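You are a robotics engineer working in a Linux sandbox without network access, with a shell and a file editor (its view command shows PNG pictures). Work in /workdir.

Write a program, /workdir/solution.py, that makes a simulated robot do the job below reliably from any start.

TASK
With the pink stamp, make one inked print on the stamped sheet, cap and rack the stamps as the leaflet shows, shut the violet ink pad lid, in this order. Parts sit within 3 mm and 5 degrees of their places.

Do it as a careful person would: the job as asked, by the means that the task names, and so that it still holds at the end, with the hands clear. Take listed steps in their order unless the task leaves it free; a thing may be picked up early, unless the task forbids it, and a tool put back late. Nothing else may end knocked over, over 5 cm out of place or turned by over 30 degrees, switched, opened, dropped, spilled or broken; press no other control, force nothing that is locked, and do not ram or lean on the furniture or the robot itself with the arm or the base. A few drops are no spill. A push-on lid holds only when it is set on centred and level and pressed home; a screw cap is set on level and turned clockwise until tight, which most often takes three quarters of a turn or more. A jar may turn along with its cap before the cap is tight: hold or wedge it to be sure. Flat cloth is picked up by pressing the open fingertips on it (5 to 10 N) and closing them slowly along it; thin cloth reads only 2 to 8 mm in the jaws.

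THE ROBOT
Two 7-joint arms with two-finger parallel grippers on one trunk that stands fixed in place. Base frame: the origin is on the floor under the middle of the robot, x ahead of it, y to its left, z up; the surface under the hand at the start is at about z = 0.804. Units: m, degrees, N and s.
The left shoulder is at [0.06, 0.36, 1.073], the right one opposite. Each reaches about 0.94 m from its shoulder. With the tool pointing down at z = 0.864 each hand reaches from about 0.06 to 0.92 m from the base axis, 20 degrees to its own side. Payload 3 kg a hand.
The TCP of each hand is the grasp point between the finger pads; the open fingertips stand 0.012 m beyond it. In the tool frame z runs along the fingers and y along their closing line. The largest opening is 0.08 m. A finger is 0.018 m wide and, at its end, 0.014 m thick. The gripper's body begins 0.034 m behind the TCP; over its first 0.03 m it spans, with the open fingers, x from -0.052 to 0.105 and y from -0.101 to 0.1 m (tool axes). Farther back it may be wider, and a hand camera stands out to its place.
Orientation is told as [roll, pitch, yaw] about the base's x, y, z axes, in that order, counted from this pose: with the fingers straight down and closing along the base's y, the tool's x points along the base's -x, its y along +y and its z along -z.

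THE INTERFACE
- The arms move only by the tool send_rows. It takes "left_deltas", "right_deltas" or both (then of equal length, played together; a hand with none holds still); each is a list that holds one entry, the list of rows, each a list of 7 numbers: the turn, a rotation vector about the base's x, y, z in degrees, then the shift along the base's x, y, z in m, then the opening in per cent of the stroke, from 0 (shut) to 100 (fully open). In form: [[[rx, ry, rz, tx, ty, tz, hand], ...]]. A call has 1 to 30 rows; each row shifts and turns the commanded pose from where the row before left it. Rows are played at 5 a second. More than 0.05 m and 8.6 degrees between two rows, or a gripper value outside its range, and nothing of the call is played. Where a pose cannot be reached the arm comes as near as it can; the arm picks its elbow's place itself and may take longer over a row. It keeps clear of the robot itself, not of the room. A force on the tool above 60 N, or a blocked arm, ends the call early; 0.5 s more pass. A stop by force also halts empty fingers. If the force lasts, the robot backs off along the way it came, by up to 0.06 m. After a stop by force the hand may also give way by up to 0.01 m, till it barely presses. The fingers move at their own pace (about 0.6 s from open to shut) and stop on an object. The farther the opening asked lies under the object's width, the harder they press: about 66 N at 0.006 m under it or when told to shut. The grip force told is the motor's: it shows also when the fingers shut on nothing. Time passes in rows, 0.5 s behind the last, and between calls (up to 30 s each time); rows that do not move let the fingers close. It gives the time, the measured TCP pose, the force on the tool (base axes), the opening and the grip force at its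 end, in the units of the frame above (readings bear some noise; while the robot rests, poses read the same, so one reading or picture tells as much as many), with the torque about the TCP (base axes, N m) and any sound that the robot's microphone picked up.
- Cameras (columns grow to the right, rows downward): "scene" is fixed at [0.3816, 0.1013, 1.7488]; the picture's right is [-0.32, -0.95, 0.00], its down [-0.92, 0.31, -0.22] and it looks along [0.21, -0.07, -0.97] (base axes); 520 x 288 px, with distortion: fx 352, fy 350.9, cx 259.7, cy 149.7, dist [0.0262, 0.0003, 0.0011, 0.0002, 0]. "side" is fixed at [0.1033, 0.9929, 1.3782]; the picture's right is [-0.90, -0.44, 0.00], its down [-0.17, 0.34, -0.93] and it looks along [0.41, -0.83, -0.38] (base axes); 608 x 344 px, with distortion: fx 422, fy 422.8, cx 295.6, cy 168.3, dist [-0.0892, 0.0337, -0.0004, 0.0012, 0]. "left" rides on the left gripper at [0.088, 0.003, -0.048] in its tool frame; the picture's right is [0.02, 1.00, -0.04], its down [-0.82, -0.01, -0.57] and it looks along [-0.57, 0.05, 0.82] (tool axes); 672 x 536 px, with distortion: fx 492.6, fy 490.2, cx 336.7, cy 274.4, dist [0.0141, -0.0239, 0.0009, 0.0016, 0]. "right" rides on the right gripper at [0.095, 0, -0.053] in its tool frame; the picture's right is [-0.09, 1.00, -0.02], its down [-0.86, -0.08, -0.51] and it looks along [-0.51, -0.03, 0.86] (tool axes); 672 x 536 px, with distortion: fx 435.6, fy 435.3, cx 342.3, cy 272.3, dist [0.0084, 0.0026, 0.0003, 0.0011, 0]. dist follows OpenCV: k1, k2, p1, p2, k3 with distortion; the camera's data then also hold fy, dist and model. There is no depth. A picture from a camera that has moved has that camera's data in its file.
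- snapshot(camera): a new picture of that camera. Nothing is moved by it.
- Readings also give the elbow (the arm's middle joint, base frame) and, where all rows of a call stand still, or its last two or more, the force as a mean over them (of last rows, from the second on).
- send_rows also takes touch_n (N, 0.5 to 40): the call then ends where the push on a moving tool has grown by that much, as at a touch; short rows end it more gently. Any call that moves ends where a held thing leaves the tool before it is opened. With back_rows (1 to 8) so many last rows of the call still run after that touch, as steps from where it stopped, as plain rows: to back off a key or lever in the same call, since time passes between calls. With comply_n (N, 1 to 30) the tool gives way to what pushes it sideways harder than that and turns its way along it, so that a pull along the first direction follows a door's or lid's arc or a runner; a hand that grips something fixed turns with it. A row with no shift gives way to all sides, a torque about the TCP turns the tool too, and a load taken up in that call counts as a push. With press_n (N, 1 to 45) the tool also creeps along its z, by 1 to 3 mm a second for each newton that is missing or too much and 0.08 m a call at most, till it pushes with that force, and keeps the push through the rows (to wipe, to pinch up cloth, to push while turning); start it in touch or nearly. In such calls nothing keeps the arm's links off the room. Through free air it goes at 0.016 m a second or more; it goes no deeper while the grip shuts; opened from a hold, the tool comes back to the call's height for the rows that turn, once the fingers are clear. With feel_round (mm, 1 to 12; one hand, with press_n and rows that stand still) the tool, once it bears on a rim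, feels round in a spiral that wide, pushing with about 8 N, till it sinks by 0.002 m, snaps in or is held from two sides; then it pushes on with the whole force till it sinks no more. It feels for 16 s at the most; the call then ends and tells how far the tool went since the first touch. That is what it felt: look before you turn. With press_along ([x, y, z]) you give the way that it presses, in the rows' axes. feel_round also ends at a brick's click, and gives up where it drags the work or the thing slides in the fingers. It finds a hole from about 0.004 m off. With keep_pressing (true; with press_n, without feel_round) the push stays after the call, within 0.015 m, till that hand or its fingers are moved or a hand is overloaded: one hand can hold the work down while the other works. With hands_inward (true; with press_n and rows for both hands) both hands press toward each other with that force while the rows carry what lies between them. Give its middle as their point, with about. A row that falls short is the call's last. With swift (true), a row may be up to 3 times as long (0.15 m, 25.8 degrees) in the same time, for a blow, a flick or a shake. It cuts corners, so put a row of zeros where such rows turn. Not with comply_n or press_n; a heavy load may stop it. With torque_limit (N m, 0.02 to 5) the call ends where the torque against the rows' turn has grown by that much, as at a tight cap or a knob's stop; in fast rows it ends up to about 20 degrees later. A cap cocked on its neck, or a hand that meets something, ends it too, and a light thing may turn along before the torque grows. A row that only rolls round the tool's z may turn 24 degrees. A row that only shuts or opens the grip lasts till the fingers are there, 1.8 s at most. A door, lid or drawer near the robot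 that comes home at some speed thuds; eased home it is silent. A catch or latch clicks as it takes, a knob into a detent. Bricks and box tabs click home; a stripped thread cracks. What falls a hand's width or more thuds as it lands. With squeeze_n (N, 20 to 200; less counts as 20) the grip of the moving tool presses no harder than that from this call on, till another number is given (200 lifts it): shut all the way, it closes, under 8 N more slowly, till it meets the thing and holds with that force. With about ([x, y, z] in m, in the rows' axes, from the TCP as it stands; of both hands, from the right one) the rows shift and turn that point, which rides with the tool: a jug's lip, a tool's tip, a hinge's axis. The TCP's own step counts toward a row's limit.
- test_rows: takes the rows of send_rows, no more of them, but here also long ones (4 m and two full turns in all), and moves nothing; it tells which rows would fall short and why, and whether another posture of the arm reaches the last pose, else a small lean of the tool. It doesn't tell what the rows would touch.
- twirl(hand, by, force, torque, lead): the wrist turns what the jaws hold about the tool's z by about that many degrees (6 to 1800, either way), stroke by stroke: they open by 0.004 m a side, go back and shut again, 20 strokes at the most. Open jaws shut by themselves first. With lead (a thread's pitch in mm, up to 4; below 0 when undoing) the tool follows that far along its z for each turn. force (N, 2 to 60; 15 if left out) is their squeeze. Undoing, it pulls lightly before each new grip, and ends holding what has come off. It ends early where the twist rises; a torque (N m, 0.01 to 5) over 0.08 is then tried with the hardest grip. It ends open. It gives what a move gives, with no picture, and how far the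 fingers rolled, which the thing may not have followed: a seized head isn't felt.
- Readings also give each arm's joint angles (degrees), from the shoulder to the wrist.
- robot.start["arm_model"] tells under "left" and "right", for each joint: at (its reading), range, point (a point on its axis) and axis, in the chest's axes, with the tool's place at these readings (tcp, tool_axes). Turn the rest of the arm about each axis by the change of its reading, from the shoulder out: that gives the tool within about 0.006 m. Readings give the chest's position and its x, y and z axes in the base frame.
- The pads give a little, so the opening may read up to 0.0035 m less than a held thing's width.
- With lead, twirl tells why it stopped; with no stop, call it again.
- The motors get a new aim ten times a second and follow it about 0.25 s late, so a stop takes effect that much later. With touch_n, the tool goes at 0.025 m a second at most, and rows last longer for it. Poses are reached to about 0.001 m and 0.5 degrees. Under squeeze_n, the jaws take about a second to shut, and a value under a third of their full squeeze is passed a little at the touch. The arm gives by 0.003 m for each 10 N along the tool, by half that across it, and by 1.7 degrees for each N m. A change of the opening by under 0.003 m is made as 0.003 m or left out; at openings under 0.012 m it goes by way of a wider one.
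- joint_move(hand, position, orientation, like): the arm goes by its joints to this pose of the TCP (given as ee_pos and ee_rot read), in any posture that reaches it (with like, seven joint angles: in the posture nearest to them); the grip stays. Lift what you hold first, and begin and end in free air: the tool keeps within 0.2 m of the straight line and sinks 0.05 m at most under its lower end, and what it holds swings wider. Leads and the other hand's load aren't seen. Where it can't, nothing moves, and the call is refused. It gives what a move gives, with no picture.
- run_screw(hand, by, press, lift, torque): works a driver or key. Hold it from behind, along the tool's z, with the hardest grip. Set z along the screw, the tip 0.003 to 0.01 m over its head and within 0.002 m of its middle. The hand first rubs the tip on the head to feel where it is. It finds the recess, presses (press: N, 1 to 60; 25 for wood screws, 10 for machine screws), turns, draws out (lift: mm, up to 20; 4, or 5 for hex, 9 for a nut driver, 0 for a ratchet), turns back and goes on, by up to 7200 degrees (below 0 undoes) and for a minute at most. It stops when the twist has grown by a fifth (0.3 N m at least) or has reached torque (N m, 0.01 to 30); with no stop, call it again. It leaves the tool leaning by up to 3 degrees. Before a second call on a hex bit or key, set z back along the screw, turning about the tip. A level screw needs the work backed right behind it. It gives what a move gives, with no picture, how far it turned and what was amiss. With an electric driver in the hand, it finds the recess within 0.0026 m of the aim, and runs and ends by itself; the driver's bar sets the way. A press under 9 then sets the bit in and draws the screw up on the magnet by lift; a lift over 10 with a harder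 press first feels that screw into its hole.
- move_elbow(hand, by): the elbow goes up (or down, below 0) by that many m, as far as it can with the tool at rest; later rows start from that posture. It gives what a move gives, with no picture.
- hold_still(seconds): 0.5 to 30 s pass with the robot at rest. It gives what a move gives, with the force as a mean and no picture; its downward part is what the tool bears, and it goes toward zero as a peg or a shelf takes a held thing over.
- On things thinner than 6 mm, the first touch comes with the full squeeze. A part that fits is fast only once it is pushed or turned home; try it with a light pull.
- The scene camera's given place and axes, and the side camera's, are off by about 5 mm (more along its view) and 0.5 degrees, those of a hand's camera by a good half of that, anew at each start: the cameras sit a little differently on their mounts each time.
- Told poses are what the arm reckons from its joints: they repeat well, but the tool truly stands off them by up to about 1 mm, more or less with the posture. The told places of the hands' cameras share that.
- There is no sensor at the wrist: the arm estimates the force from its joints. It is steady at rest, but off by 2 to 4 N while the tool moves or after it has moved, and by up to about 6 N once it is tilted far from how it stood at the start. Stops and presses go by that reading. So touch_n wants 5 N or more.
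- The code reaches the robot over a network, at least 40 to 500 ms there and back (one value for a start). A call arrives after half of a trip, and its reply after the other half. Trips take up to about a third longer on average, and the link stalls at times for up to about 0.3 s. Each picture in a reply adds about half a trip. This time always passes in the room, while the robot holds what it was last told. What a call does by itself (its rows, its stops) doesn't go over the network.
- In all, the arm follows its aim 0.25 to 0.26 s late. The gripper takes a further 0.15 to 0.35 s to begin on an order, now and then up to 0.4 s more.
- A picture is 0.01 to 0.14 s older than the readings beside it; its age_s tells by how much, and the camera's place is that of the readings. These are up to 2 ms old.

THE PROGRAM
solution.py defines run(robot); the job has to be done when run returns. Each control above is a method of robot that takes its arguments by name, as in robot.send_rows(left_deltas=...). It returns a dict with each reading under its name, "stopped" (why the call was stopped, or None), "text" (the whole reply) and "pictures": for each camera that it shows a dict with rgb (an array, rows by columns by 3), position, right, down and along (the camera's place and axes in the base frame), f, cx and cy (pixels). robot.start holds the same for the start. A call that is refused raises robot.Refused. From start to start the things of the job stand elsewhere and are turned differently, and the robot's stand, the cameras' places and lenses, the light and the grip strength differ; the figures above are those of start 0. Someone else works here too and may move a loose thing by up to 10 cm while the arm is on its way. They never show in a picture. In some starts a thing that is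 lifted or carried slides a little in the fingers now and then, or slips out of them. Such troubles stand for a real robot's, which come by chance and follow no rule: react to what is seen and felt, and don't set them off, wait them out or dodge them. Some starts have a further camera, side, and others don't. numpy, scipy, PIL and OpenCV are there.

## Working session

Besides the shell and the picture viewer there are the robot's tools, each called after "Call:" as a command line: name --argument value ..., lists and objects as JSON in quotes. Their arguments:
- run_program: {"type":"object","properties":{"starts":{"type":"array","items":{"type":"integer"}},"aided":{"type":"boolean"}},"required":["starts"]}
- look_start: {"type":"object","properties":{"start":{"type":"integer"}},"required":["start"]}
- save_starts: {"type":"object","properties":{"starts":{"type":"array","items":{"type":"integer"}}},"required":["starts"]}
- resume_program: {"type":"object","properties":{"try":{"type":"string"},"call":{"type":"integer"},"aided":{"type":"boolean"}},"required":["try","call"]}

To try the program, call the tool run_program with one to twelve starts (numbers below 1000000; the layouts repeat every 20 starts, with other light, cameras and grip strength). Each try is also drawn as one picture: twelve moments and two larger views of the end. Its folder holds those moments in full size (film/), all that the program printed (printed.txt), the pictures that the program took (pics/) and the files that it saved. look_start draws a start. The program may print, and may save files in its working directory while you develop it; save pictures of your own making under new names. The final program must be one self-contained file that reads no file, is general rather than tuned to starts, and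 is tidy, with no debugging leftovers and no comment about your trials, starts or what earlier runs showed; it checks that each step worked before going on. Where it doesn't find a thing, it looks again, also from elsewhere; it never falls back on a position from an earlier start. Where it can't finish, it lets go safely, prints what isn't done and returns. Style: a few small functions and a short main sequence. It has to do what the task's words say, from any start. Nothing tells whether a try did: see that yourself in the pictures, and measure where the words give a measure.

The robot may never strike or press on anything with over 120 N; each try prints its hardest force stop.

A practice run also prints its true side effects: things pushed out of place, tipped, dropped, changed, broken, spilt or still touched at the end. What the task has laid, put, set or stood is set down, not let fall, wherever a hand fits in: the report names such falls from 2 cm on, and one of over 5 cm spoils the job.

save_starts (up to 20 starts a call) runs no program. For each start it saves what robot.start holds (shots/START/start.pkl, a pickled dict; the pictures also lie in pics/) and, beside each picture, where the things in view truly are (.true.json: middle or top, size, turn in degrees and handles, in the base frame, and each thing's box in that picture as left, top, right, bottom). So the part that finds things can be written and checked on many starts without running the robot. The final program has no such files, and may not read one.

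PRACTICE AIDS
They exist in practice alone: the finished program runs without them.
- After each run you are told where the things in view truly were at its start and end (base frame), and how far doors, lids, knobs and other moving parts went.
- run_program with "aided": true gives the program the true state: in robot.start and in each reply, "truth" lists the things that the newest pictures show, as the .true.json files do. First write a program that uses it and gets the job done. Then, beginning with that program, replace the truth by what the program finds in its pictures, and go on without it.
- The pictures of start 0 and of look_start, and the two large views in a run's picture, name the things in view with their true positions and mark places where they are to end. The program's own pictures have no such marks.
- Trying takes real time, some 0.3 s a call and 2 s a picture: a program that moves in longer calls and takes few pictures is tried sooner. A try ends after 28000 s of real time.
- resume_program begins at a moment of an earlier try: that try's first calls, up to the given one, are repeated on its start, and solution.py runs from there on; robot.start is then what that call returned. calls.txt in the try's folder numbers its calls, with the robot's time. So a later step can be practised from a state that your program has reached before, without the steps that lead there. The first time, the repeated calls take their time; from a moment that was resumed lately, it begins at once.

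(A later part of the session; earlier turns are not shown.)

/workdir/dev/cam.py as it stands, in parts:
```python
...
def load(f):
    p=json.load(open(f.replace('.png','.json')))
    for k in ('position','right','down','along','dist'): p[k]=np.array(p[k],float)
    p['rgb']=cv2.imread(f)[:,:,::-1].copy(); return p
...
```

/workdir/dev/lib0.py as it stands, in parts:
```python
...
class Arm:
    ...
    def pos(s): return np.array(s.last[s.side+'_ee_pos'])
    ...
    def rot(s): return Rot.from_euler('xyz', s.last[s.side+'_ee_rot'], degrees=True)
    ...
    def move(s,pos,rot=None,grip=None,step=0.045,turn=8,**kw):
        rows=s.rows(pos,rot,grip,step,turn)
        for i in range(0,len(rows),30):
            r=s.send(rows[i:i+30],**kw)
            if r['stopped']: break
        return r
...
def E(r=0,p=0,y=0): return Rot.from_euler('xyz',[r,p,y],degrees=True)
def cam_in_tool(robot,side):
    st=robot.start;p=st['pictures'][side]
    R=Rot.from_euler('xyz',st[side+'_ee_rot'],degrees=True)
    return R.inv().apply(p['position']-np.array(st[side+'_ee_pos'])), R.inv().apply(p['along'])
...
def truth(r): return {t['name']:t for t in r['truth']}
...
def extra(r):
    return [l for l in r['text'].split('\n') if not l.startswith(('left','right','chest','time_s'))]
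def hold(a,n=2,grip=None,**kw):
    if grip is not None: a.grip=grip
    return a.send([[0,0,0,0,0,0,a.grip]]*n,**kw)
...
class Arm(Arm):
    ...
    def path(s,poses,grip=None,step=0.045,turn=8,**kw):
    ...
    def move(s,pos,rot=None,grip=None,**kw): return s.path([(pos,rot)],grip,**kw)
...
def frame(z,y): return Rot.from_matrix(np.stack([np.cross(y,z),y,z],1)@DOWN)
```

Call:
run_program --starts '[0]' --aided true

```text
start 0: the program ran to its end; ended at 38 s after 37 calls; force stops 0; side effects: none; picture: runs/005_start0/film.png
truly, at the start (base frame, m): pink stamp middle [0.615, 0.032, 0.82], turned -66.0 degrees; stamped sheet middle [0.626, -0.27, 0.805], its own corners [[0.533, -0.16, 0.807], [0.519, -0.372, 0.805], [0.724, -0.383, 0.808], [0.732, -0.168, 0.805]], 100% lying open; wooden stamp stand middle [0.699, 0.096, 0.816], turned -105.0 degrees; teal stamp middle [0.644, 0.137, 0.82], turned 71.0 degrees; cream stamp middle [0.629, 0.085, 0.82], turned 82.0 degrees; pink stamp cap middle [0.558, 0.133, 0.81], turned -86.0 degrees; teal stamp cap middle [0.554, 0.045, 0.81], turned -99.0 degrees; cream stamp cap middle [0.594, 0.2, 0.81], turned -103.0 degrees; violet ink pad lid middle [0.639, -0.13, 0.814], turned to 173.4 degrees (shut 0.0, open 178.0); violet ink pad middle [0.588, -0.098, 0.809], turned -123.0 degrees; blank white sheet middle [0.625, 0.403, 0.805], its own corners [[0.548, 0.506, 0.807], [0.554, 0.297, 0.808], [0.702, 0.301, 0.805], [0.696, 0.511, 0.805]], 100% lying open; stamp stand leaflet middle [0.871, 0.048, 0.931], turned -88.0 degrees; red ink pad lid middle [0.763, 0.39, 0.816], turned to -0.0 degrees (shut 0.0, open 178.0); red ink pad middle [0.763, 0.389, 0.809], turned -86.0 degrees
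truly, at the end (base frame, m): pink stamp middle [0.615, 0.032, 0.82], turned -66.0 degrees; stamped sheet middle [0.626, -0.27, 0.805], its own corners [[0.533, -0.16, 0.807], [0.519, -0.372, 0.805], [0.724, -0.383, 0.808], [0.732, -0.168, 0.805]], 100% lying open; wooden stamp stand middle [0.699, 0.096, 0.816], turned -105.0 degrees; teal stamp middle [0.644, 0.137, 0.82], turned 71.0 degrees; cream stamp middle [0.629, 0.085, 0.82], turned 82.0 degrees; pink stamp cap middle [0.558, 0.133, 0.81], turned -86.0 degrees; teal stamp cap middle [0.554, 0.045, 0.81], turned -99.0 degrees; cream stamp cap middle [0.594, 0.2, 0.81], turned -103.0 degrees; violet ink pad lid middle [0.635, -0.128, 0.827], turned to 147.5 degrees (shut 0.0, open 178.0); violet ink pad middle [0.587, -0.098, 0.809], turned -122.0 degrees; stamp stand leaflet middle [0.871, 0.048, 0.931], turned -88.0 degrees; blank white sheet middle [0.625, 0.403, 0.805], its own corners [[0.548, 0.506, 0.807], [0.554, 0.297, 0.808], [0.702, 0.301, 0.805], [0.696, 0.511, 0.805]], 100% lying open; yellow slip middle [0.605, 0.634, 0.805], its own corners [[0.56, 0.712, 0.807], [0.546, 0.565, 0.805], [0.651, 0.556, 0.808], [0.664, 0.703, 0.805]], 100% lying open
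truly, parts that move: violet ink pad lid turns from 0 (shut) to 178 (open) degrees: 173.4 at the start, 146.7 to 174.9 on the way, 147.5 at the end; red ink pad lid turns from 0 (shut) to 178 (open) degrees: -0 at the start, -0 to -0 on the way, -0 at the end
'tilt': 0, 'foot_top_z': [0.804, 0.815]}
     violet ink pad lid {'centre': [0.636, -0.128, 0.827], 'now': 147.6}
     violet ink pad {'centre': [0.588, -0.099, 0.809], 'yaw': -122.0, 'tilt': 0, 'foot_top_z': [0.804, 0.815]}
     violet ink pad lid {'centre': [0.636, -0.128, 0.827], 'now': 147.6}
     violet ink pad {'centre': [0.588, -0.099, 0.809], 'yaw': -122.0, 'tilt': 0, 'foot_top_z': [0.804, 0.815]}
a45 [0.6598, -0.1438, 0.8592] [-0.2, -0.1, -32.6] F [0.3, 0.5, -1.0] o 0.0 []
     violet ink pad lid {'centre': [0.635, -0.128, 0.827], 'now': 147.5}
     violet ink pad {'centre': [0.587, -0.098, 0.809], 'yaw': -122.0, 'tilt': 0, 'foot_top_z': [0.804, 0.815]}
a60 [0.6495, -0.1374, 0.8681] [-0.2, -0.1, -32.6] F [0.9, 0.7, -1.8] o 0.0 []
     violet ink pad lid {'centre': [0.635, -0.128, 0.827], 'now': 147.5}
     violet ink pad {'centre': [0.587, -0.098, 0.809], 'yaw': -122.0, 'tilt': 0, 'foot_top_z': [0.804, 0.815]}
a75 [0.6375, -0.1291, 0.8748] [-0.2, -0.1, -32.6] F [1.0, 0.2, -0.9] o 0.0 []
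     violet ink pad lid {'centre': [0.635, -0.128, 0.827], 'now': 147.5}
     violet ink pad {'centre': [0.587, -0.098, 0.809], 'yaw': -122.0, 'tilt': 0, 'foot_top_z': [0.804, 0.815]}
a90 [0.6238, -0.1207, 0.8771] [-0.1, -0.1, -32.6] F [0.6, 0.1, -0.7] o 0.0 []
     violet ink pad lid {'centre': [0.635, -0.128, 0.827], 'now': 147.5}
     violet ink pad {'centre': [0.587, -0.098, 0.809], 'yaw': -122.0, 'tilt': 0, 'foot_top_z': [0.804, 0.815]}
a110 [0.6061, -0.1089, 0.8728] [-0.2, -0.1, -32.6] F [0.8, 0.8, -0.3] o 0.0 []
     violet ink pad lid {'centre': [0.635, -0.128, 0.827], 'now': 147.5}
     violet ink pad {'centre': [0.587, -0.098, 0.809], 'yaw': -122.0, 'tilt': 0, 'foot_top_z': [0.804, 0.815]}
k [0.598, -0.1031, 0.8687] [-0.2, -0.1, -32.6] F [1.3, -0.7, 1.4] o 0.0 []
     violet ink pad lid {'centre': [0.635, -0.128, 0.827], 'now': 147.5}
     violet ink pad {'centre': [0.587, -0.098, 0.809], 'yaw': -122.0, 'tilt': 0, 'foot_top_z': [0.804, 0.815]}
k [0.5891, -0.0977, 0.8633] [-0.2, -0.1, -32.5] F [-0.3, -0.5, -0.2] o 0.0 []
     violet ink pad lid {'centre': [0.635, -0.128, 0.827], 'now': 147.5}
     violet ink pad {'centre': [0.587, -0.098, 0.809], 'yaw': -122.0, 'tilt': 0, 'foot_top_z': [0.804, 0.815]}
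k [0.5807, -0.0923, 0.858] [-0.2, -0.1, -32.6] F [1.4, -0.2, 0.5] o 0.0 []
     violet ink pad lid {'centre': [0.635, -0.128, 0.827], 'now': 147.5}
     violet ink pad {'centre': [0.587, -0.098, 0.809], 'yaw': -122.0, 'tilt': 0, 'foot_top_z': [0.804, 0.815]}
```

```bash
cd /workdir; sed -e "s/violet ink //; s/'centre': //; s/'foot_top_z': //" runs/005_start0/printed.txt | tr -s ' ' | awk '/^ /{printf "%s",$0;next}{printf "\n%s",$0}'
```

```text
over [0.6249, -0.1744, 0.8343] [-0.2, -6.6, -32.6] F [-0.7, 0.8, -0.4] o 0.0163 [] pad lid {[0.639, -0.13, 0.814], 'now': 173.4} pad {[0.588, -0.098, 0.809], 'yaw': -123.0, 'tilt': 0, [0.804, 0.815]}
in [0.6257, -0.1742, 0.8265] [-0.2, -6.6, -32.6] F [-0.3, 1.0, -0.6] o 0.0163 [] pad lid {[0.639, -0.13, 0.813], 'now': 174.9} pad {[0.588, -0.098, 0.809], 'yaw': -123.0, 'tilt': 0, [0.804, 0.815]}
pinch [0.6259, -0.1742, 0.8268] [-0.2, -6.6, -32.6] F [-0.4, 1.0, -0.5] o 0.0004 [] pad lid {[0.639, -0.13, 0.813], 'now': 174.9} pad {[0.588, -0.099, 0.809], 'yaw': -123.0, 'tilt': 0, [0.804, 0.815]}
a15 [0.6236, -0.1726, 0.8333] [0.1, -14.9, -32.8] F [0.7, 0.5, -1.4] o 0.0004 [] pad lid {[0.639, -0.13, 0.817], 'now': 166.8} pad {[0.588, -0.098, 0.81], 'yaw': -123.0, 'tilt': 0, [0.804, 0.815]}
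a25 [0.6207, -0.1707, 0.8406] [0.1, -25.0, -32.9] F [1.0, -0.2, -0.7] o 0.0004 [] pad lid {[0.638, -0.13, 0.823], 'now': 157.1} pad {[0.588, -0.099, 0.81], 'yaw': -123.0, 'tilt': 1, [0.804, 0.815]}
a35 [0.6158, -0.1684, 0.846] [-0.2, -35.1, -32.4] F [1.2, 0.0, -1.2] o 0.0004 [] pad lid {[0.636, -0.128, 0.827], 'now': 146.7} pad {[0.587, -0.099, 0.81], 'yaw': -122.0, 'tilt': 0, [0.804, 0.815]}
open [0.6158, -0.1679, 0.8459] [-0.2, -35.1, -32.3] F [0.7, 0.0, -0.5] o 0.0154 [] pad lid {[0.636, -0.128, 0.827], 'now': 147.6} pad {[0.588, -0.099, 0.809], 'yaw': -122.0, 'tilt': 0, [0.804, 0.815]} pad lid {[0.636, -0.128, 0.827], 'now': 147.6} pad {[0.588, -0.099, 0.809], 'yaw': -122.0, 'tilt': 0, [0.804, 0.815]} pad lid {[0.636, -0.128, 0.827], 'now': 147.6} pad {[0.588, -0.099, 0.809], 'yaw': -122.0, 'tilt': 0, [0.804, 0.815]}
a45 [0.6598, -0.1438, 0.8592] [-0.2, -0.1, -32.6] F [0.3, 0.5, -1.0] o 0.0 [] pad lid {[0.635, -0.128, 0.827], 'now': 147.5} pad {[0.587, -0.098, 0.809], 'yaw': -122.0, 'tilt': 0, [0.804, 0.815]}
a60 [0.6495, -0.1374, 0.8681] [-0.2, -0.1, -32.6] F [0.9, 0.7, -1.8] o 0.0 [] pad lid {[0.635, -0.128, 0.827], 'now': 147.5} pad {[0.587, -0.098, 0.809], 'yaw': -122.0, 'tilt': 0, [0.804, 0.815]}
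a75 [0.6375, -0.1291, 0.8748] [-0.2, -0.1, -32.6] F [1.0, 0.2, -0.9] o 0.0 [] pad lid {[0.635, -0.128, 0.827], 'now': 147.5} pad {[0.587, -0.098, 0.809], 'yaw': -122.0, 'tilt': 0, [0.804, 0.815]}
a90 [0.6238, -0.1207, 0.8771] [-0.1, -0.1, -32.6] F [0.6, 0.1, -0.7] o 0.0 [] pad lid {[0.635, -0.128, 0.827], 'now': 147.5} pad {[0.587, -0.098, 0.809], 'yaw': -122.0, 'tilt': 0, [0.804, 0.815]}
a110 [0.6061, -0.1089, 0.8728] [-0.2, -0.1, -32.6] F [0.8, 0.8, -0.3] o 0.0 [] pad lid {[0.635, -0.128, 0.827], 'now': 147.5} pad {[0.587, -0.098, 0.809], 'yaw': -122.0, 'tilt': 0, [0.804, 0.815]}
k [0.598, -0.1031, 0.8687] [-0.2, -0.1, -32.6] F [1.3, -0.7, 1.4] o 0.0 [] pad lid {[0.635, -0.128, 0.827], 'now': 147.5} pad {[0.587, -0.098, 0.809], 'yaw': -122.0, 'tilt': 0, [0.804, 0.815]}
k [0.5891, -0.0977, 0.8633] [-0.2, -0.1, -32.5] F [-0.3, -0.5, -0.2] o 0.0 [] pad lid {[0.635, -0.128, 0.827], 'now': 147.5} pad {[0.587, -0.098, 0.809], 'yaw': -122.0, 'tilt': 0, [0.804, 0.815]}
k [0.5807, -0.0923, 0.858] [-0.2, -0.1, -32.6] F [1.4, -0.2, 0.5] o 0.0 [] pad lid {[0.635, -0.128, 0.827], 'now': 147.5} pad {[0.587, -0.098, 0.809], 'yaw': -122.0, 'tilt': 0, [0.804, 0.815]}
```

```bash
cd /workdir; cat dev/lib0.py > solution.py; cat >> solution.py <<'E'
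def run(robot):
    T=truth(robot.start)
    R=Arm(robot,'right');L=Arm(robot,'left')
    L.move([0.45,0.45,1.15])
    lid=T['violet ink pad lid'];h=np.array(lid['pivot']);ax=np.array(lid['axis']);ax/=np.linalg.norm(ax)
    out=np.cross(ax,Z); a0=180-lid['now']
    c0=np.array(T['violet ink pad']['centre']);y0=T['violet ink pad']['yaw']
    log=open('log.txt','w')
    def S(tag):
        t=truth(robot.snapshot(camera='right'));p=t.get('violet ink pad');l=t.get('violet ink pad lid')
        if not p or not l: print(tag,'unseen',l and l['now'],file=log);return
        d=np.array(p['centre'])-c0
        print(tag,l['now'],'d %.0f %.0f %.0f'%(d@out*1e3,d@ax*1e3,d[2]*1e3),'yaw',p['yaw']-y0,'tilt',p['tilt'],R.force,R.last['right_opening'],[e[:30] for e in extra(R.last)],file=log)
    def lidpose(a,r,s,n,tilt):
        Q=Rot.from_rotvec(-ax*a,degrees=True)
        q=Rot.from_rotvec(-ax*(a+tilt),degrees=True)*frame(-Z,ax)
        tip=h+Q.apply(out*r+ax*s+Z*n)
        return tip+q.apply(Z)*0.012,q
    tl=-12;n=-0.002
    R.move(*lidpose(a0,0.043,-0.044,0.05,tl),grip=20)
    R.move(*lidpose(a0,0.043,-0.044,0.004,tl),step=0.015)
    R.move(*lidpose(a0,0.043,-0.044,n,tl),step=0.002)
    hold(R,1,0,squeeze_n=20);S('pinch')
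    for a in (35,48):
        R.path([lidpose(x,0.043,-0.044,n,tl) for x in np.linspace(a0,a,6)[1:]]);a0=a;S('a%d'%a)
    hold(R,1,20)
    R.move(*lidpose(a0,0.043,-0.044,0.04,tl),step=0.015)
    q=frame(-Z,ax)
    def edge(a,gap): 
        a=np.radians(a); return h+out*(0.06*np.cos(a)+0.009+0.004*np.sin(a)+gap)+Z*(0.06*np.sin(a)-0.004*np.cos(a)-0.008),q
    p,_=edge(a0,0.012)
    R.move(p+Z*0.05,q,0);R.move(p,q,step=0.015);S('behind')
    for a in (60,75,90,105):
        R.path([edge(x,0) for x in np.linspace(a0,a,4)],step=0.005);a0=a;S('p%d'%a)
    p=R.cp
    for k in (1,2,3):
        R.move(p-out*0.012*k-Z*0.008*k,q,step=0.005);S('k')
    R.move(h-out*0.045+Z*0.03,q,step=0.005);S('over')
    R.move(h-out*0.045+Z*0.01,q,step=0.003,touch_n=6);S('touch');print(R.pos-h,file=log)
    hold(R,4,press_n=12);S('press');print(R.pos-h,file=log)
    R.move(h-out*0.02+Z*0.1,q);S('end');log.close()
E
```

```text
(no output)
```

Call:
run_program --starts '[0,27,48]' --aided true

```text
start 0: the program ran to its end; ended at 41 s after 37 calls; force stops 0; side effects: ink pad was pushed out of place; picture: runs/006_start0/film.png
truly, at the start (base frame, m): pink stamp middle [0.615, 0.032, 0.82], turned -66.0 degrees; stamped sheet middle [0.626, -0.27, 0.805], its own corners [[0.533, -0.16, 0.807], [0.519, -0.372, 0.805], [0.724, -0.383, 0.808], [0.732, -0.168, 0.805]], 100% lying open; wooden stamp stand middle [0.699, 0.096, 0.816], turned -105.0 degrees; teal stamp middle [0.644, 0.137, 0.82], turned 71.0 degrees; cream stamp middle [0.629, 0.085, 0.82], turned 82.0 degrees; pink stamp cap middle [0.558, 0.133, 0.81], turned -86.0 degrees; teal stamp cap middle [0.554, 0.045, 0.81], turned -99.0 degrees; cream stamp cap middle [0.594, 0.2, 0.81], turned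 -103.0 degrees; violet ink pad lid middle [0.639, -0.13, 0.814], turned to 173.4 degrees (shut 0.0, open 178.0); violet ink pad middle [0.588, -0.098, 0.809], turned -123.0 degrees; blank white sheet middle [0.625, 0.403, 0.805], its own corners [[0.548, 0.506, 0.807], [0.554, 0.297, 0.808], [0.702, 0.301, 0.805], [0.696, 0.511, 0.805]], 100% lying open; stamp stand leaflet middle [0.871, 0.048, 0.931], turned -88.0 degrees; red ink pad lid middle [0.763, 0.39, 0.816], turned to -0.0 degrees (shut 0.0, open 178.0); red ink pad middle [0.763, 0.389, 0.809], turned -86.0 degrees
truly, at the end (base frame, m): pink stamp middle [0.615, 0.032, 0.82], turned -66.0 degrees; stamped sheet middle [0.626, -0.27, 0.805], its own corners [[0.533, -0.16, 0.807], [0.519, -0.372, 0.805], [0.724, -0.383, 0.808], [0.732, -0.168, 0.805]], 100% lying open; wooden stamp stand middle [0.699, 0.096, 0.816], turned -105.0 degrees; teal stamp middle [0.644, 0.137, 0.82], turned 71.0 degrees; cream stamp middle [0.629, 0.085, 0.82], turned 82.0 degrees; pink stamp cap middle [0.558, 0.133, 0.81], turned -86.0 degrees; teal stamp cap middle [0.554, 0.045, 0.81], turned -99.0 degrees; cream stamp cap middle [0.594, 0.2, 0.81], turned -103.0 degrees; violet ink pad lid middle [0.582, -0.091, 0.826], turned to 149.3 degrees (shut 0.0, open 178.0); violet ink pad middle [0.535, -0.059, 0.809], turned -125.0 degrees; stamp stand leaflet middle [0.871, 0.048, 0.931], turned -88.0 degrees; blank white sheet middle [0.625, 0.403, 0.805], its own corners [[0.548, 0.506, 0.807], [0.554, 0.297, 0.808], [0.702, 0.301, 0.805], [0.696, 0.511, 0.805]], 100% lying open; yellow slip middle [0.605, 0.634, 0.805], its own corners [[0.56, 0.712, 0.807], [0.546, 0.565, 0.805], [0.651, 0.556, 0.808], [0.664, 0.703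, 0.805]], 100% lying open
truly, parts that move: violet ink pad lid turns from 0 (shut) to 178 (open) degrees: 173.4 at the start, 123.9 to 178 on the way, 149.3 at the end; red ink pad lid turns from 0 (shut) to 178 (open) degrees: -0 at the start, -0 to -0 on the way, -0 at the end

start 27: the program ran to its end; ended at 43 s after 37 calls; force stops 0; side effects: none; picture: runs/006_start27/film.png
truly, at the start (base frame, m): pink stamp middle [0.651, -0.07, 0.813], turned -57.0 degrees; stamped sheet middle [0.689, -0.381, 0.798], its own corners [[0.585, -0.281, 0.8], [0.593, -0.494, 0.798], [0.797, -0.483, 0.801], [0.784, -0.269, 0.798]], 100% lying open; wooden stamp stand middle [0.754, -0.038, 0.809], turned -97.0 degrees; teal stamp middle [0.655, 0.049, 0.813], turned 75.0 degrees; cream stamp middle [0.675, -0.006, 0.813], turned 101.0 degrees; pink stamp cap middle [0.578, 0.021, 0.803], turned -77.0 degrees; teal stamp cap middle [0.571, -0.05, 0.803], turned -95.0 degrees; cream stamp cap middle [0.605, 0.093, 0.803], turned -84.0 degrees; violet ink pad lid middle [0.71, -0.213, 0.808], turned to 170.5 degrees (shut 0.0, open 178.0); violet ink pad middle [0.65, -0.217, 0.803], turned -87.0 degrees; blank white sheet middle [0.617, 0.288, 0.798], its own corners [[0.53, 0.383, 0.8], [0.558, 0.175, 0.801], [0.705, 0.194, 0.798], [0.677, 0.402, 0.798]], 100% lying open; red ink pad lid middle [0.765, 0.304, 0.809], turned to -0.0 degrees (shut 0.0, open 178.0); red ink pad middle [0.765, 0.303, 0.803], turned -83.0 degrees
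truly, at the end (base frame, m): pink stamp middle [0.651, -0.07, 0.813], turned -57.0 degrees; stamped sheet middle [0.689, -0.381, 0.798], its own corners [[0.585, -0.281, 0.8], [0.593, -0.494, 0.798], [0.797, -0.483, 0.801], [0.784, -0.269, 0.798]], 100% lying open; wooden stamp stand middle [0.754, -0.038, 0.809], turned -97.0 degrees; teal stamp middle [0.655, 0.049, 0.813], turned 75.0 degrees; cream stamp middle [0.675, -0.006, 0.813], turned 101.0 degrees; pink stamp cap middle [0.578, 0.021, 0.803], turned -77.0 degrees; teal stamp cap middle [0.571, -0.05, 0.803], turned -95.0 degrees; cream stamp cap middle [0.605, 0.093, 0.803], turned -84.0 degrees; violet ink pad lid middle [0.63, -0.216, 0.809], turned to -0.0 degrees (shut 0.0, open 178.0); violet ink pad middle [0.63, -0.217, 0.803], turned -88.0 degrees; stamp stand leaflet middle [0.917, -0.11, 0.92], turned -89.0 degrees; yellow slip middle [0.574, 0.516, 0.798], its own corners [[0.521, 0.589, 0.8], [0.522, 0.441, 0.798], [0.627, 0.442, 0.801], [0.626, 0.59, 0.798]], 100% lying open; blank white sheet middle [0.617, 0.288, 0.798], its own corners [[0.53, 0.383, 0.8], [0.558, 0.175, 0.801], [0.705, 0.194, 0.798], [0.677, 0.402, 0.798]], 100% lying open
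truly, parts that move: violet ink pad lid turns from 0 (shut) to 178 (open) degrees: 170.5 at the start, -0 to 171.6 on the way, -0 at the end; red ink pad lid turns from 0 (shut) to 178 (open) degrees: -0 at the start, -0 to -0 on the way, -0 at the end

start 48: the program ran to its end; ended at 34 s after 37 calls; force stops 0; side effects: none; picture: runs/006_start48/film.png
truly, at the start (base frame, m): pink stamp middle [0.609, 0.017, 0.811], turned -56.0 degrees; stamped sheet middle [0.667, -0.268, 0.796], its own corners [[0.557, -0.175, 0.798], [0.579, -0.387, 0.795], [0.783, -0.362, 0.799], [0.755, -0.149, 0.795]], 100% lying open; wooden stamp stand middle [0.7, 0.101, 0.807], turned -81.0 degrees; teal stamp middle [0.594, 0.147, 0.811], turned 89.0 degrees; cream stamp middle [0.63, 0.094, 0.811], turned 107.0 degrees; pink stamp cap middle [0.535, 0.106, 0.8], turned -76.0 degrees; teal stamp cap middle [0.536, 0.032, 0.8], turned -81.0 degrees; cream stamp cap middle [0.549, 0.184, 0.8], turned -78.0 degrees; violet ink pad lid middle [0.683, -0.094, 0.804], turned to 173.7 degrees (shut 0.0, open 178.0); violet ink pad middle [0.625, -0.107, 0.8], turned -78.0 degrees; red ink pad lid middle [0.681, 0.424, 0.807], turned to -0.0 degrees (shut 0.0, open 178.0); blank white sheet middle [0.551, 0.396, 0.796], its own corners [[0.458, 0.484, 0.798], [0.5, 0.278, 0.799], [0.645, 0.307, 0.795], [0.603, 0.513, 0.795]], 100% lying open; red ink pad middle [0.682, 0.424, 0.8], turned -59.0 degrees; stamp stand leaflet middle [0.881, 0.066, 0.923], turned -77.0 degrees; sponge middle [0.856, 0.452, 0.812]; desk lamp plug middle [0.926, 0.552, 0.945], turned -82.0 degrees
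truly, at the end (base frame, m): pink stamp middle [0.609, 0.017, 0.811], turned -56.0 degrees; stamped sheet middle [0.667, -0.268, 0.796], its own corners [[0.557, -0.175, 0.798], [0.579, -0.387, 0.795], [0.783, -0.362, 0.799], [0.755, -0.149, 0.795]], 100% lying open; wooden stamp stand middle [0.7, 0.101, 0.807], turned -81.0 degrees; teal stamp middle [0.594, 0.147, 0.811], turned 89.0 degrees; cream stamp middle [0.63, 0.094, 0.811], turned 107.0 degrees; pink stamp cap middle [0.535, 0.106, 0.8], turned -76.0 degrees; teal stamp cap middle [0.536, 0.032, 0.8], turned -81.0 degrees; cream stamp cap middle [0.549, 0.184, 0.8], turned -78.0 degrees; violet ink pad lid middle [0.619, -0.107, 0.807], turned to -0.0 degrees (shut 0.0, open 178.0); violet ink pad middle [0.619, -0.108, 0.8], turned -79.0 degrees; stamp stand leaflet middle [0.881, 0.066, 0.923], turned -77.0 degrees; blank white sheet middle [0.551, 0.396, 0.796], its own corners [[0.458, 0.484, 0.798], [0.5, 0.278, 0.799], [0.645, 0.307, 0.795], [0.603, 0.513, 0.795]], 100% lying open; yellow slip middle [0.493, 0.619, 0.796], its own corners [[0.435, 0.689, 0.798], [0.446, 0.542, 0.795], [0.551, 0.55, 0.799], [0.54, 0.697, 0.795]], 100% lying open; red ink pad lid middle [0.681, 0.424, 0.807], turned to -0.0 degrees (shut 0.0, open 178.0); red ink pad middle [0.682, 0.424, 0.8], turned -59.0 degrees
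truly, parts that move: violet ink pad lid turns from 0 (shut) to 178 (open) degrees: 173.7 at the start, -0 to 175.3 on the way, -0 at the end; red ink pad lid turns from 0 (shut) to 178 (open) degrees: -0 at the start, -0 to -0 on the way, -0 at the end
```

```bash
cd /workdir; ls runs; cat runs/00[678]*/log.txt
```

```text
002_start0
003_start0
004_start0
005_start0
006_start0
006_start27
006_start48
pinch 174.9 d 1 -1 0 yaw 0.0 tilt 0 [-0.8  0.4  0.2] 0.0004 []
a35 147.0 d 1 -1 1 yaw 0.0 tilt 0 [ 1.  -0.5 -1.3] 0.0004 []
a48 134.5 d 1 -1 1 yaw 0.0 tilt 1 [ 1.9 -0.8 -0.6] 0.0004 []
behind 137.1 d 1 -1 0 yaw 0.0 tilt 0 [0.6 0.8 0.1] 0.0 []
p60 135.6 d -12 -0 0 yaw 1.0 tilt 0 [ 0.3  0.  -0.5] 0.0 []
p75 134.6 d -25 -0 0 yaw 0.0 tilt 0 [ 0.8  1.4 -0.2] 0.0 []
p90 135.6 d -39 -0 0 yaw 0.0 tilt 0 [ 0.   0.1 -0.1] 0.0 []
p105 137.5 d -48 1 0 yaw -1.0 tilt 0 [-0.2  0.7 -0.6] 0.0 []
k 147.4 d -62 4 0 yaw -3.0 tilt 0 [-0.2  0.2  0.5] 0.0 []
k 152.5 d -63 4 0 yaw -3.0 tilt 0 [ 0.5 -0.6  0.6] 0.0 []
k 152.5 d -63 4 0 yaw -3.0 tilt 0 [-0.1  1.1  0.9] 0.0 []
over 152.5 d -63 4 0 yaw -3.0 tilt 0 [-0.1  0.4 -0.2] 0.0 []
touch 178.0 d -63 4 1 yaw -3.0 tilt 1 [-0.8  0.1  0.2] 0.0 []
[-0.0387  0.0244  0.0101]
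press 123.9 d -53 4 22 yaw -3.0 tilt 56 [-1.8 -1.1  9.7] 0.0 []
[-0.0385  0.0242  0.0045]
end 149.3 d -66 4 0 yaw -2.0 tilt 0 [ 0.3 -0.5 -1.5] 0.0 []
pinch 171.6 d 1 -0 0 yaw -1.0 tilt 0 [0.3 0.7 0.7] 0.0005 []
a35 146.2 d 2 1 0 yaw -1.0 tilt 0 [-2.  -1.8  0.4] 0.0005 []
a48 133.2 d 1 1 0 yaw -1.0 tilt 0 [ 0.9  0.  -0.6] 0.0005 []
behind 133.3 d 1 1 0 yaw -1.0 tilt 0 [-0.3  0.5  1. ] 0.0 []
p60 126.4 d -4 1 0 yaw -1.0 tilt 0 [ 0.7  0.2 -1.1] 0.0 []
p75 120.4 d -13 1 0 yaw -1.0 tilt 0 [1.1 1.1 0.4] 0.0 []
p90 112.3 d -21 1 0 yaw -1.0 tilt 0 [1.9 0.4 0.9] 0.0 []
p105 96.8 d -21 1 0 yaw -1.0 tilt 0 [1.9 0.1 1.9] 0.0 []
k 79.5 d -21 1 0 yaw 0.0 tilt 0 [ 1.   0.  -0.4] 0.0 []
k 51.4 d -21 1 0 yaw 0.0 tilt 0 [0.7 0.8 0.4] 0.0 []
k 22.1 d -22 1 0 yaw -1.0 tilt 0 [1.3 0.4 0.9] 0.0 []
over 22.1 d -22 1 0 yaw -1.0 tilt 0 [2.3 0.  0.3] 0.0 []
touch -0.0 d -20 1 0 yaw -1.0 tilt 0 [ 1.3 -0.5  1.6] 0.0 ['heard: click', 'stopped in row 7 (right hand):']
[-0.044  -0.0028  0.0166]
press -0.0 d -20 1 0 yaw -1.0 tilt 0 [-0.9 -0.5 11.1] 0.0 []
[-0.044  -0.0028  0.0165]
end -0.0 d -20 1 0 yaw -1.0 tilt 0 [0.1 0.2 0.5] 0.0 []
pinch 175.3 d 0 0 0 yaw -1.0 tilt 0 [-0.1 -0.5  0.6] 0.0009 []
a35 147.4 d 0 0 1 yaw -1.0 tilt 1 [-0.4  0.9 -1. ] 0.0009 []
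a48 134.0 d 0 0 1 yaw -1.0 tilt 0 [-0.5  1.2 -1. ] 0.0009 []
behind 134.2 d 0 0 0 yaw -1.0 tilt 0 [-0.1  0.   0. ] 0.0 []
p60 125.2 d -3 1 0 yaw -1.0 tilt 0 [ 0.6  0.6 -1.7] 0.0 []
p75 112.5 d -6 0 0 yaw -1.0 tilt 0 [ 1.4  0.8 -1.2] 0.0 []
p90 96.8 d -6 0 0 yaw -1.0 tilt 0 [ 1.1  0.7 -0.5] 0.0 []
p105 76.5 d -7 0 0 yaw -1.0 tilt 0 [ 0.6  1.  -0.5] 0.0 []
k 54.9 d -7 0 0 yaw -1.0 tilt 0 [ 0.6  0.5 -0.7] 0.0 []
k 32.4 d -7 0 0 yaw -1.0 tilt 0 [0.5 0.5 0.3] 0.0 []
k 14.9 d -7 0 0 yaw -1.0 tilt 0 [ 1.1 -0.4  0.5] 0.0 []
over 14.3 d -7 0 0 yaw -1.0 tilt 0 [ 1.1 -0.3 -0.5] 0.0 []
touch -0.0 d -6 0 0 yaw -1.0 tilt 0 [0.6 0.2 0.5] 0.0 ['heard: click', 'stopped in row 7 (right hand):']
[-0.0439 -0.0083  0.0165]
press -0.0 d -6 0 0 yaw -1.0 tilt 0 [-3.9 -1.9 12.6] 0.0 []
[-0.0437 -0.0082  0.0163]
end -0.0 d -6 0 0 yaw -1.0 tilt 0 [-0.2  0.4 -0.4] 0.0 []
```

```bash
cd /workdir; cat dev/lib0.py > solution.py; cat >> solution.py <<'E'
def run(robot):
    T=truth(robot.start)
    R=Arm(robot,'right');L=Arm(robot,'left')
    L.move([0.45,0.45,1.15])
    lid=T['violet ink pad lid'];h=np.array(lid['pivot']);ax=np.array(lid['axis']);ax/=np.linalg.norm(ax)
    out=np.cross(ax,Z); a0=180-lid['now']
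    c0=np.array(T['violet ink pad']['centre']);y0=T['violet ink pad']['yaw']
    log=open('log.txt','w')
    def S(tag):
        t=truth(robot.snapshot(camera='right'));p=t.get('violet ink pad');l=t.get('violet ink pad lid')
        if not p or not l: print(tag,'unseen',l and l['now'],file=log);return
        d=np.array(p['centre'])-c0
        print(tag,l['now'],'d %.0f %.0f %.0f'%(d@out*1e3,d@ax*1e3,d[2]*1e3),'yaw',p['yaw']-y0,'tilt',p['tilt'],R.force,R.last['right_opening'],[e[:30] for e in extra(R.last)],file=log)
    def lidpose(a,r,n,tilt):
        Q=Rot.from_rotvec(-ax*a,degrees=True)
        q=Rot.from_rotvec(-ax*(a+tilt),degrees=True)*frame(-Z,ax)
        corner=h+Q.apply(out*r-ax*0.044+Z*n)
        return corner+q.apply([-0.008,0,0.012]),q
    r=0.046
    for tl,end,n in ((-12,48,-0.004),(-60,104,-0.007)):
        R.move(*lidpose(a0,r,0.03 if tl>-20 else 0.008,tl),grip=20)
        R.move(*lidpose(a0,r,0.004,tl),step=0.015);S('over')
        R.move(*lidpose(a0,r,n,tl),step=0.003);S('in')
        hold(R,1,0,squeeze_n=30);S('pinch')
        for a in (end-25,end):
            R.path([lidpose(x,r,n,tl) for x in np.linspace(a0,a,6)[1:]]);a0=a;S('a%d'%a)
        robot.snapshot(camera='side')
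        hold(R,1,20);S('open')
        R.move(*lidpose(a0,r,0.008,tl),step=0.015);S('out')
    R.move(R.cp+Z*0.05-out*0.01)
    q=frame(-Z,ax)
    def top(a):
        a=np.radians(a); return h+out*(0.060*np.cos(a)+0.005*np.sin(a))+Z*(0.06*np.sin(a)-0.005*np.cos(a)+0.012),q
    a0=98
    R.move(top(a0)[0]+Z*0.01,q);S('top')
    for a in (120,140,165):
        R.path([top(x) for x in np.linspace(a0,a,4)],step=0.006);a0=a;S('p%d'%a)
    R.move(h-out*0.052+Z*0.035,q,step=0.005);S('over')
    R.move(h-out*0.052+Z*0.01,q,step=0.003,touch_n=8);S('touch');print(R.pos-h,file=log)
    R.move(h-out*0.02+Z*0.1,q);S('end');log.close()
E
```

```text
(no output)
```

Call:
run_program --starts '[0]' --aided true

```text
start 0: the program ran to its end; ended at 48 s after 48 calls; force stops 0; side effects: none; picture: runs/007_start0/film.png
truly, at the start (base frame, m): pink stamp middle [0.615, 0.032, 0.82], turned -66.0 degrees; stamped sheet middle [0.626, -0.27, 0.805], its own corners [[0.533, -0.16, 0.807], [0.519, -0.372, 0.805], [0.724, -0.383, 0.808], [0.732, -0.168, 0.805]], 100% lying open; wooden stamp stand middle [0.699, 0.096, 0.816], turned -105.0 degrees; teal stamp middle [0.644, 0.137, 0.82], turned 71.0 degrees; cream stamp middle [0.629, 0.085, 0.82], turned 82.0 degrees; pink stamp cap middle [0.558, 0.133, 0.81], turned -86.0 degrees; teal stamp cap middle [0.554, 0.045, 0.81], turned -99.0 degrees; cream stamp cap middle [0.594, 0.2, 0.81], turned -103.0 degrees; violet ink pad lid middle [0.639, -0.13, 0.814], turned to 173.4 degrees (shut 0.0, open 178.0); violet ink pad middle [0.588, -0.098, 0.809], turned -123.0 degrees; blank white sheet middle [0.625, 0.403, 0.805], its own corners [[0.548, 0.506, 0.807], [0.554, 0.297, 0.808], [0.702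, 0.301, 0.805], [0.696, 0.511, 0.805]], 100% lying open; stamp stand leaflet middle [0.871, 0.048, 0.931], turned -88.0 degrees; red ink pad lid middle [0.763, 0.39, 0.816], turned to -0.0 degrees (shut 0.0, open 178.0); red ink pad middle [0.763, 0.389, 0.809], turned -86.0 degrees
truly, at the end (base frame, m): pink stamp middle [0.615, 0.032, 0.82], turned -66.0 degrees; stamped sheet middle [0.626, -0.27, 0.805], its own corners [[0.533, -0.16, 0.807], [0.519, -0.372, 0.805], [0.724, -0.383, 0.808], [0.732, -0.168, 0.805]], 100% lying open; wooden stamp stand middle [0.699, 0.096, 0.816], turned -105.0 degrees; teal stamp middle [0.644, 0.137, 0.82], turned 71.0 degrees; cream stamp middle [0.629, 0.085, 0.82], turned 82.0 degrees; pink stamp cap middle [0.558, 0.133, 0.81], turned -86.0 degrees; teal stamp cap middle [0.554, 0.045, 0.81], turned -99.0 degrees; cream stamp cap middle [0.594, 0.2, 0.81], turned -103.0 degrees; violet ink pad lid middle [0.612, -0.113, 0.843], turned to 82.5 degrees (shut 0.0, open 178.0); violet ink pad middle [0.587, -0.098, 0.809], turned -123.0 degrees; stamp stand leaflet middle [0.871, 0.048, 0.931], turned -88.0 degrees; blank white sheet middle [0.625, 0.403, 0.805], its own corners [[0.548, 0.506, 0.807], [0.554, 0.297, 0.808], [0.702, 0.301, 0.805], [0.696, 0.511, 0.805]], 100% lying open; yellow slip middle [0.605, 0.634, 0.805], its own corners [[0.56, 0.712, 0.807], [0.546, 0.565, 0.805], [0.651, 0.556, 0.808], [0.664, 0.703, 0.805]], 100% lying open
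truly, parts that move: violet ink pad lid turns from 0 (shut) to 178 (open) degrees: 173.4 at the start, 82.5 to 176.1 on the way, 82.5 at the end; red ink pad lid turns from 0 (shut) to 178 (open) degrees: -0 at the start, -0 to -0 on the way, -0 at the end
```

```bash
cd /workdir; cat runs/007*/log.txt
```

```text
over 173.4 d 0 0 0 yaw 0.0 tilt 0 [ 0.3  0.9 -1. ] 0.0163 []
in 176.0 d 0 0 0 yaw 0.0 tilt 0 [0.6 1.5 0.3] 0.0163 []
pinch 176.1 d 0 0 0 yaw 0.0 tilt 0 [0.6 1.5 0.3] 0.0001 []
a23 160.1 d 1 -1 1 yaw 0.0 tilt 0 [ 1.   1.4 -1. ] 0.0001 []
a48 135.4 d 1 -1 1 yaw 0.0 tilt 0 [ 0.6 -0.1 -1.6] 0.0001 []
open 136.9 d 0 0 0 yaw 0.0 tilt 0 [ 0.6 -0.4 -1.5] 0.0162 []
out 136.9 d 0 0 0 yaw 0.0 tilt 0 [ 0.5 -0.9 -0.8] 0.0162 []
over 136.9 d 0 0 0 yaw 0.0 tilt 0 [0.3 1.3 1.1] 0.0162 []
in 138.1 d 0 0 0 yaw 0.0 tilt 0 [-0.4  0.7 -0.3] 0.0162 []
pinch 138.1 d 0 0 0 yaw 0.0 tilt 0 [-0.7  0.7 -0.2] 0.0001 []
a79 107.5 d -1 -1 1 yaw 0.0 tilt 0 [ 1.2 -0.4 -0.3] 0.0001 []
a104 82.9 d 1 -1 1 yaw 0.0 tilt 1 [ 1.8 -0.1 -1.4] 0.0001 []
open 83.1 d -1 -1 0 yaw 0.0 tilt 0 [ 0.9  1.  -1.2] 0.0162 []
out 83.1 d -1 -1 0 yaw 0.0 tilt 0 [ 1.1  0.1 -0.7] 0.0162 []
top 83.1 d -1 -1 0 yaw 0.0 tilt 0 [-0.7  1.  -1. ] 0.0162 []
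p120 82.5 d -0 -1 0 yaw 0.0 tilt 0 [-0.3 -0.5 -0.4] 0.0162 []
p140 82.5 d -0 -1 0 yaw 0.0 tilt 0 [-0.1  2.3 -0.1] 0.0162 []
p165 82.5 d -0 -1 0 yaw 0.0 tilt 0 [1.  0.4 0.8] 0.0162 []
over 82.5 d -0 -1 0 yaw 0.0 tilt 0 [-1.3  0.4 -0.7] 0.0162 []
touch 82.5 d -1 -1 0 yaw 0.0 tilt 0 [-0.1  0.4  0.7] 0.0161 ['stopped in row 9 (right hand):']
[-0.0429  0.0282  0.0137]
end 82.5 d -1 -1 0 yaw 0.0 tilt 0 [ 0.   0.1 -0.4] 0.0162 []
```

```bash
cd /workdir
python3 - <<'E'
import json,glob,numpy as np
for s in range(20):
    T={}
    for f in glob.glob(f'shots/{s}/pics/*.true.json'):
        for t in json.load(open(f))['things']: T[t['name']]=t
    st=T['wooden stamp stand'];y=np.radians(st['yaw']);u=np.array([np.cos(y),np.sin(y)]);v=np.array([-u[1],u[0]])
    H=[np.array(st['centre'][:2])+u*k*0.045+v*0.014 for k in(-1,0,1)]
    lf=T['stamp stand leaflet'];y=np.radians(lf['yaw']);n=np.array([-np.sin(y),np.cos(y)]);foot=np.array(lf['centre'][:2])@n-lf['size'][1]/2
    l=T['violet ink pad lid']
    print(s,'R',[round(np.hypot(*(h-[.06,-.36])),3).item() for h in H],'L',[round(np.hypot(*(h-[.06,.36])),3).item() for h in H],'foot',round(min(foot-h@n for h in H),3),'lid',round(foot-np.array(l['centre'][:2])@n,3),round(np.hypot(*(np.array(l['centre'][:2])-[.06,-.36])),3),[(k[:9],T[k]['centre']) for k in T if k in('desk lamp',) or 'pen' in k or 'cup' in k][:2])
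E
cat dev/lib0.py > solution.py; cat >> solution.py <<'E'
class Lost(Exception): pass
def run(robot):
    T=truth(robot.start); META=[]; log=open('log.txt','w')
    def P(*a): print(*a,file=log,flush=True)
    R=Arm(robot,'right');L=Arm(robot,'left')
    z0=T['pink stamp']['foot_top_z'][0]
    def snap(a,tag):
        r=hold(a,1);R.last=L.last=r
        s=robot.snapshot(camera=a.side)
        for n,t in truth(s).items():
            if n in T and n not in held.values() and np.linalg.norm(np.subtract(t['centre'],T[n]['centre']))>0.006: P('MOVED',tag,n,T[n]['centre'],t['centre'],t.get('tilt'),t.get('yaw'))
            T[n]=t
        META.append(dict(tag=tag,side=a.side,truth=dict(T),read={k:r[k] for k in r if k not in('truth','pictures','text')}))
        pickle.dump(META,open('meta.pkl','wb'))
    held={}
    for a in (R,L):
        def wrap(a,f):
            def g(rows,**kw):
                r=f(rows,**kw)
                e=[x for x in extra(r) if 'as much as was asked' not in x]
                if e: P('  msg',a.side,r['time_s'],a.pos,r[a.side+'_opening'],e)
                for b in list(held):
                    if r[b+'_opening']<0.008:
                        n=held.pop(b);P('LOST',n,r['time_s'],r[b+'_ee_pos'],r[b+'_ee_rot']);robot.hold_still(seconds=3);t=truth(robot.snapshot(camera='scene'));T.update(t);P('   now',t.get(n));raise Lost()
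                return r
            return g
        a.send=wrap(a,a.send)
    def park(a):
        sg=1 if a is L else -1
        a.path([([*a.cp[:2],max(a.cp[2],z0+0.14)],None),([0.38,0.34*sg,z0+0.25],E())])
    def go(a,p,q,grip=None):
        h=max(z0+0.11,min(a.cp[2],p[2]))
        w=[]
        if np.hypot(*(a.cp-p)[:2])>0.02: w=[([*a.cp[:2],max(h,a.cp[2])],None),([*p[:2],max(h,p[2])],q)]
        a.path(w+[(p,q)],grip)
        if np.linalg.norm(a.pos-p)>0.003: P('short',a.side,p,a.pos);a.cp=a.pos;a.cr=a.rot
    def view(a,t,d,q,tag):
        c,al=cam_in_tool(robot,a.side);go(a,np.array([*t[:2],z0])-q.apply(c+al*d),q);snap(a,tag)
    def at(n): return np.array([*T[n]['centre'][:2],z0])
    park(L)
    for a,sg in((R,-1),(L,1)):
        for t,d,p,y in [((.66,.3*sg if sg<0 else .2),.42,5,0),((.66,.04*sg),.42,12,0),((.66,.02*sg),.32,-10,-65*sg),((.64,.02*sg),.32,0,55*sg),((.67,0),.28,-18,-10*sg)]:
            view(a,t,d,E(0,p,y),'survey')
        park(a)
    yaw=(T['wooden stamp stand']['yaw']+180)%180-90;q=E(0,0,yaw)
    def pick(a,n,h):
        for i in range(3):
            p=at(n);go(a,p+Z*0.085,q,55);snap(a,'above '+n)
            if np.linalg.norm(at(n)-p)>0.004: continue
            if T[n]['tilt'] not in(0,180) or ('cap' in n and T[n]['tilt']): P('cannot',T[n]);raise Lost()
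            a.move(at(n)+Z*(h+0.025),q,step=0.015);snap(a,'near '+n)
            if np.linalg.norm(at(n)-p)>0.004: continue
            a.move(at(n)+Z*h,q,step=0.005,touch_n=8);hold(a,1,0)
            if a.last[a.side+'_opening']>0.008: break
        held[a.side]=n
        a.move(a.cp+Z*0.07,step=0.02);snap(a,'held '+n);rel(a)
    def rel(a):
        t=T[held[a.side]];d=a.rot.inv().apply(np.array(t['centre'])-a.pos);P('  rel',t['name'],np.round(d*1e3,1),t['tilt'],a.last[a.side+'_opening']);return d
    def dab(p,h,f,tag):
        go(R,p+Z*0.1,q);snap(R,'before '+tag);R.move(p+Z*(h+0.04),step=0.02)
        R.move(p+Z*(h+0.02),step=0.002,touch_n=6);hold(R,4,press_n=f);R.move(R.cp+Z*0.01);R.move(p+Z*0.1,q,step=0.02);snap(R,'after '+tag);rel(R)
    st=T['wooden stamp stand']
    for k,col in enumerate(['pink','teal','cream']):
      try:
        n=col+' stamp'
        def hole():
            st=T['wooden stamp stand'];y=np.radians(st['yaw']);u=np.array([np.cos(y),np.sin(y),0]);return at('wooden stamp stand')+u*(k-1)*0.045+np.cross(Z,u)*0.014
        far=lambda a,p:np.hypot(p[0]-.06,p[1]-(.36 if a is L else -.36))
        S,C=(R,L) if k==0 or max(far(R,hole()),far(L,at(n+' cap')))<max(far(L,hole()),far(R,at(n+' cap'))) else (L,R)
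        pick(S,n,0.032)
        if k==0:
            go(R,at('violet ink pad')+Z*0.1,q);snap(R,'pad')
            dab(at('violet ink pad'),0.0105,12,'ink');dab(at('stamped sheet'),0,14,'print')
        park(S);pick(C,n+' cap',0.0135)
        M=np.array([0.46,0,z0+0.18]);sg=1 if C is L else -1
        qS=E(90*sg,0,0);qC=E(0,90,0)*E(-90*sg,0,0)
        C.path([(M+[0,0.1*sg,0],E()),(M+[0,0.1*sg,0],E(-90*sg,0,0)),(M+[0,0.012*sg,0],qC)])
        S.path([(M-[0,0.2*sg,0],E(45*sg)),(M-[0,0.12*sg,0],qS),(M-[0,0.058*sg,0],qS)])
        snap(S,'mate '+col);snap(C,'mate '+col);rel(S);rel(C)
        d=np.subtract(T[n+' cap']['centre'],T[n]['centre']);d[1]-=0.025*sg
        S.move(S.cp+d);r=S.move(S.cp+[0,0.022*sg,0],step=0.002,touch_n=8)
        if 'snap' not in r['text']: r=hold(S,5,press_n=18,feel_round=3)
        P('gap',abs(r['left_ee_pos'][1]-r['right_ee_pos'][1]),r['left_ft_force'],r['right_ft_force'])
        del held[C.side];hold(C,1,60);C.move(C.cp+[0,0.03*sg,0]);snap(C,'capped '+col);held[C.side+'x']=None;del held[C.side+'x']
        C.path([(M+[0,0.15*sg,0.03],E(-90*sg,0,0))]);park(C)
        S.path([(M-[0,0.1*sg,0],E())])
        if far(S,hole())>0.795 and far(C,hole())<far(S,hole()):
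            p=np.array([0.47,0,z0]);go(S,p+Z*0.045,q);S.move(p+Z*0.025,step=0.002,touch_n=6);del held[S.side];hold(S,1,55);S.move(p+Z*0.085);snap(S,'set '+col);park(S)
            S=C;pick(S,n,0.035)
        go(S,hole()+Z*0.12,q);snap(S,'hole '+col);d=q.apply(rel(S));d[2]=0
        go(S,hole()-d+Z*0.068,q);r=S.move(hole()-d+Z*0.035,step=0.002,touch_n=6);P('rack z',S.pos[2]-z0)
        del held[S.side];hold(S,1,35);S.move(S.cp+Z*0.06,step=0.02);snap(S,'racked '+col);P('racked',T[n],hole());park(S)
      except Lost:
        break
E
```

```text
0 R [0.829, 0.794, 0.76] L [0.701, 0.705, 0.712] foot 0.052 lid 0.146 0.623 []Traceback (most recent call last):
  File "<stdin>", line 8, in <module>
KeyError: 'stamp stand leaflet'
```

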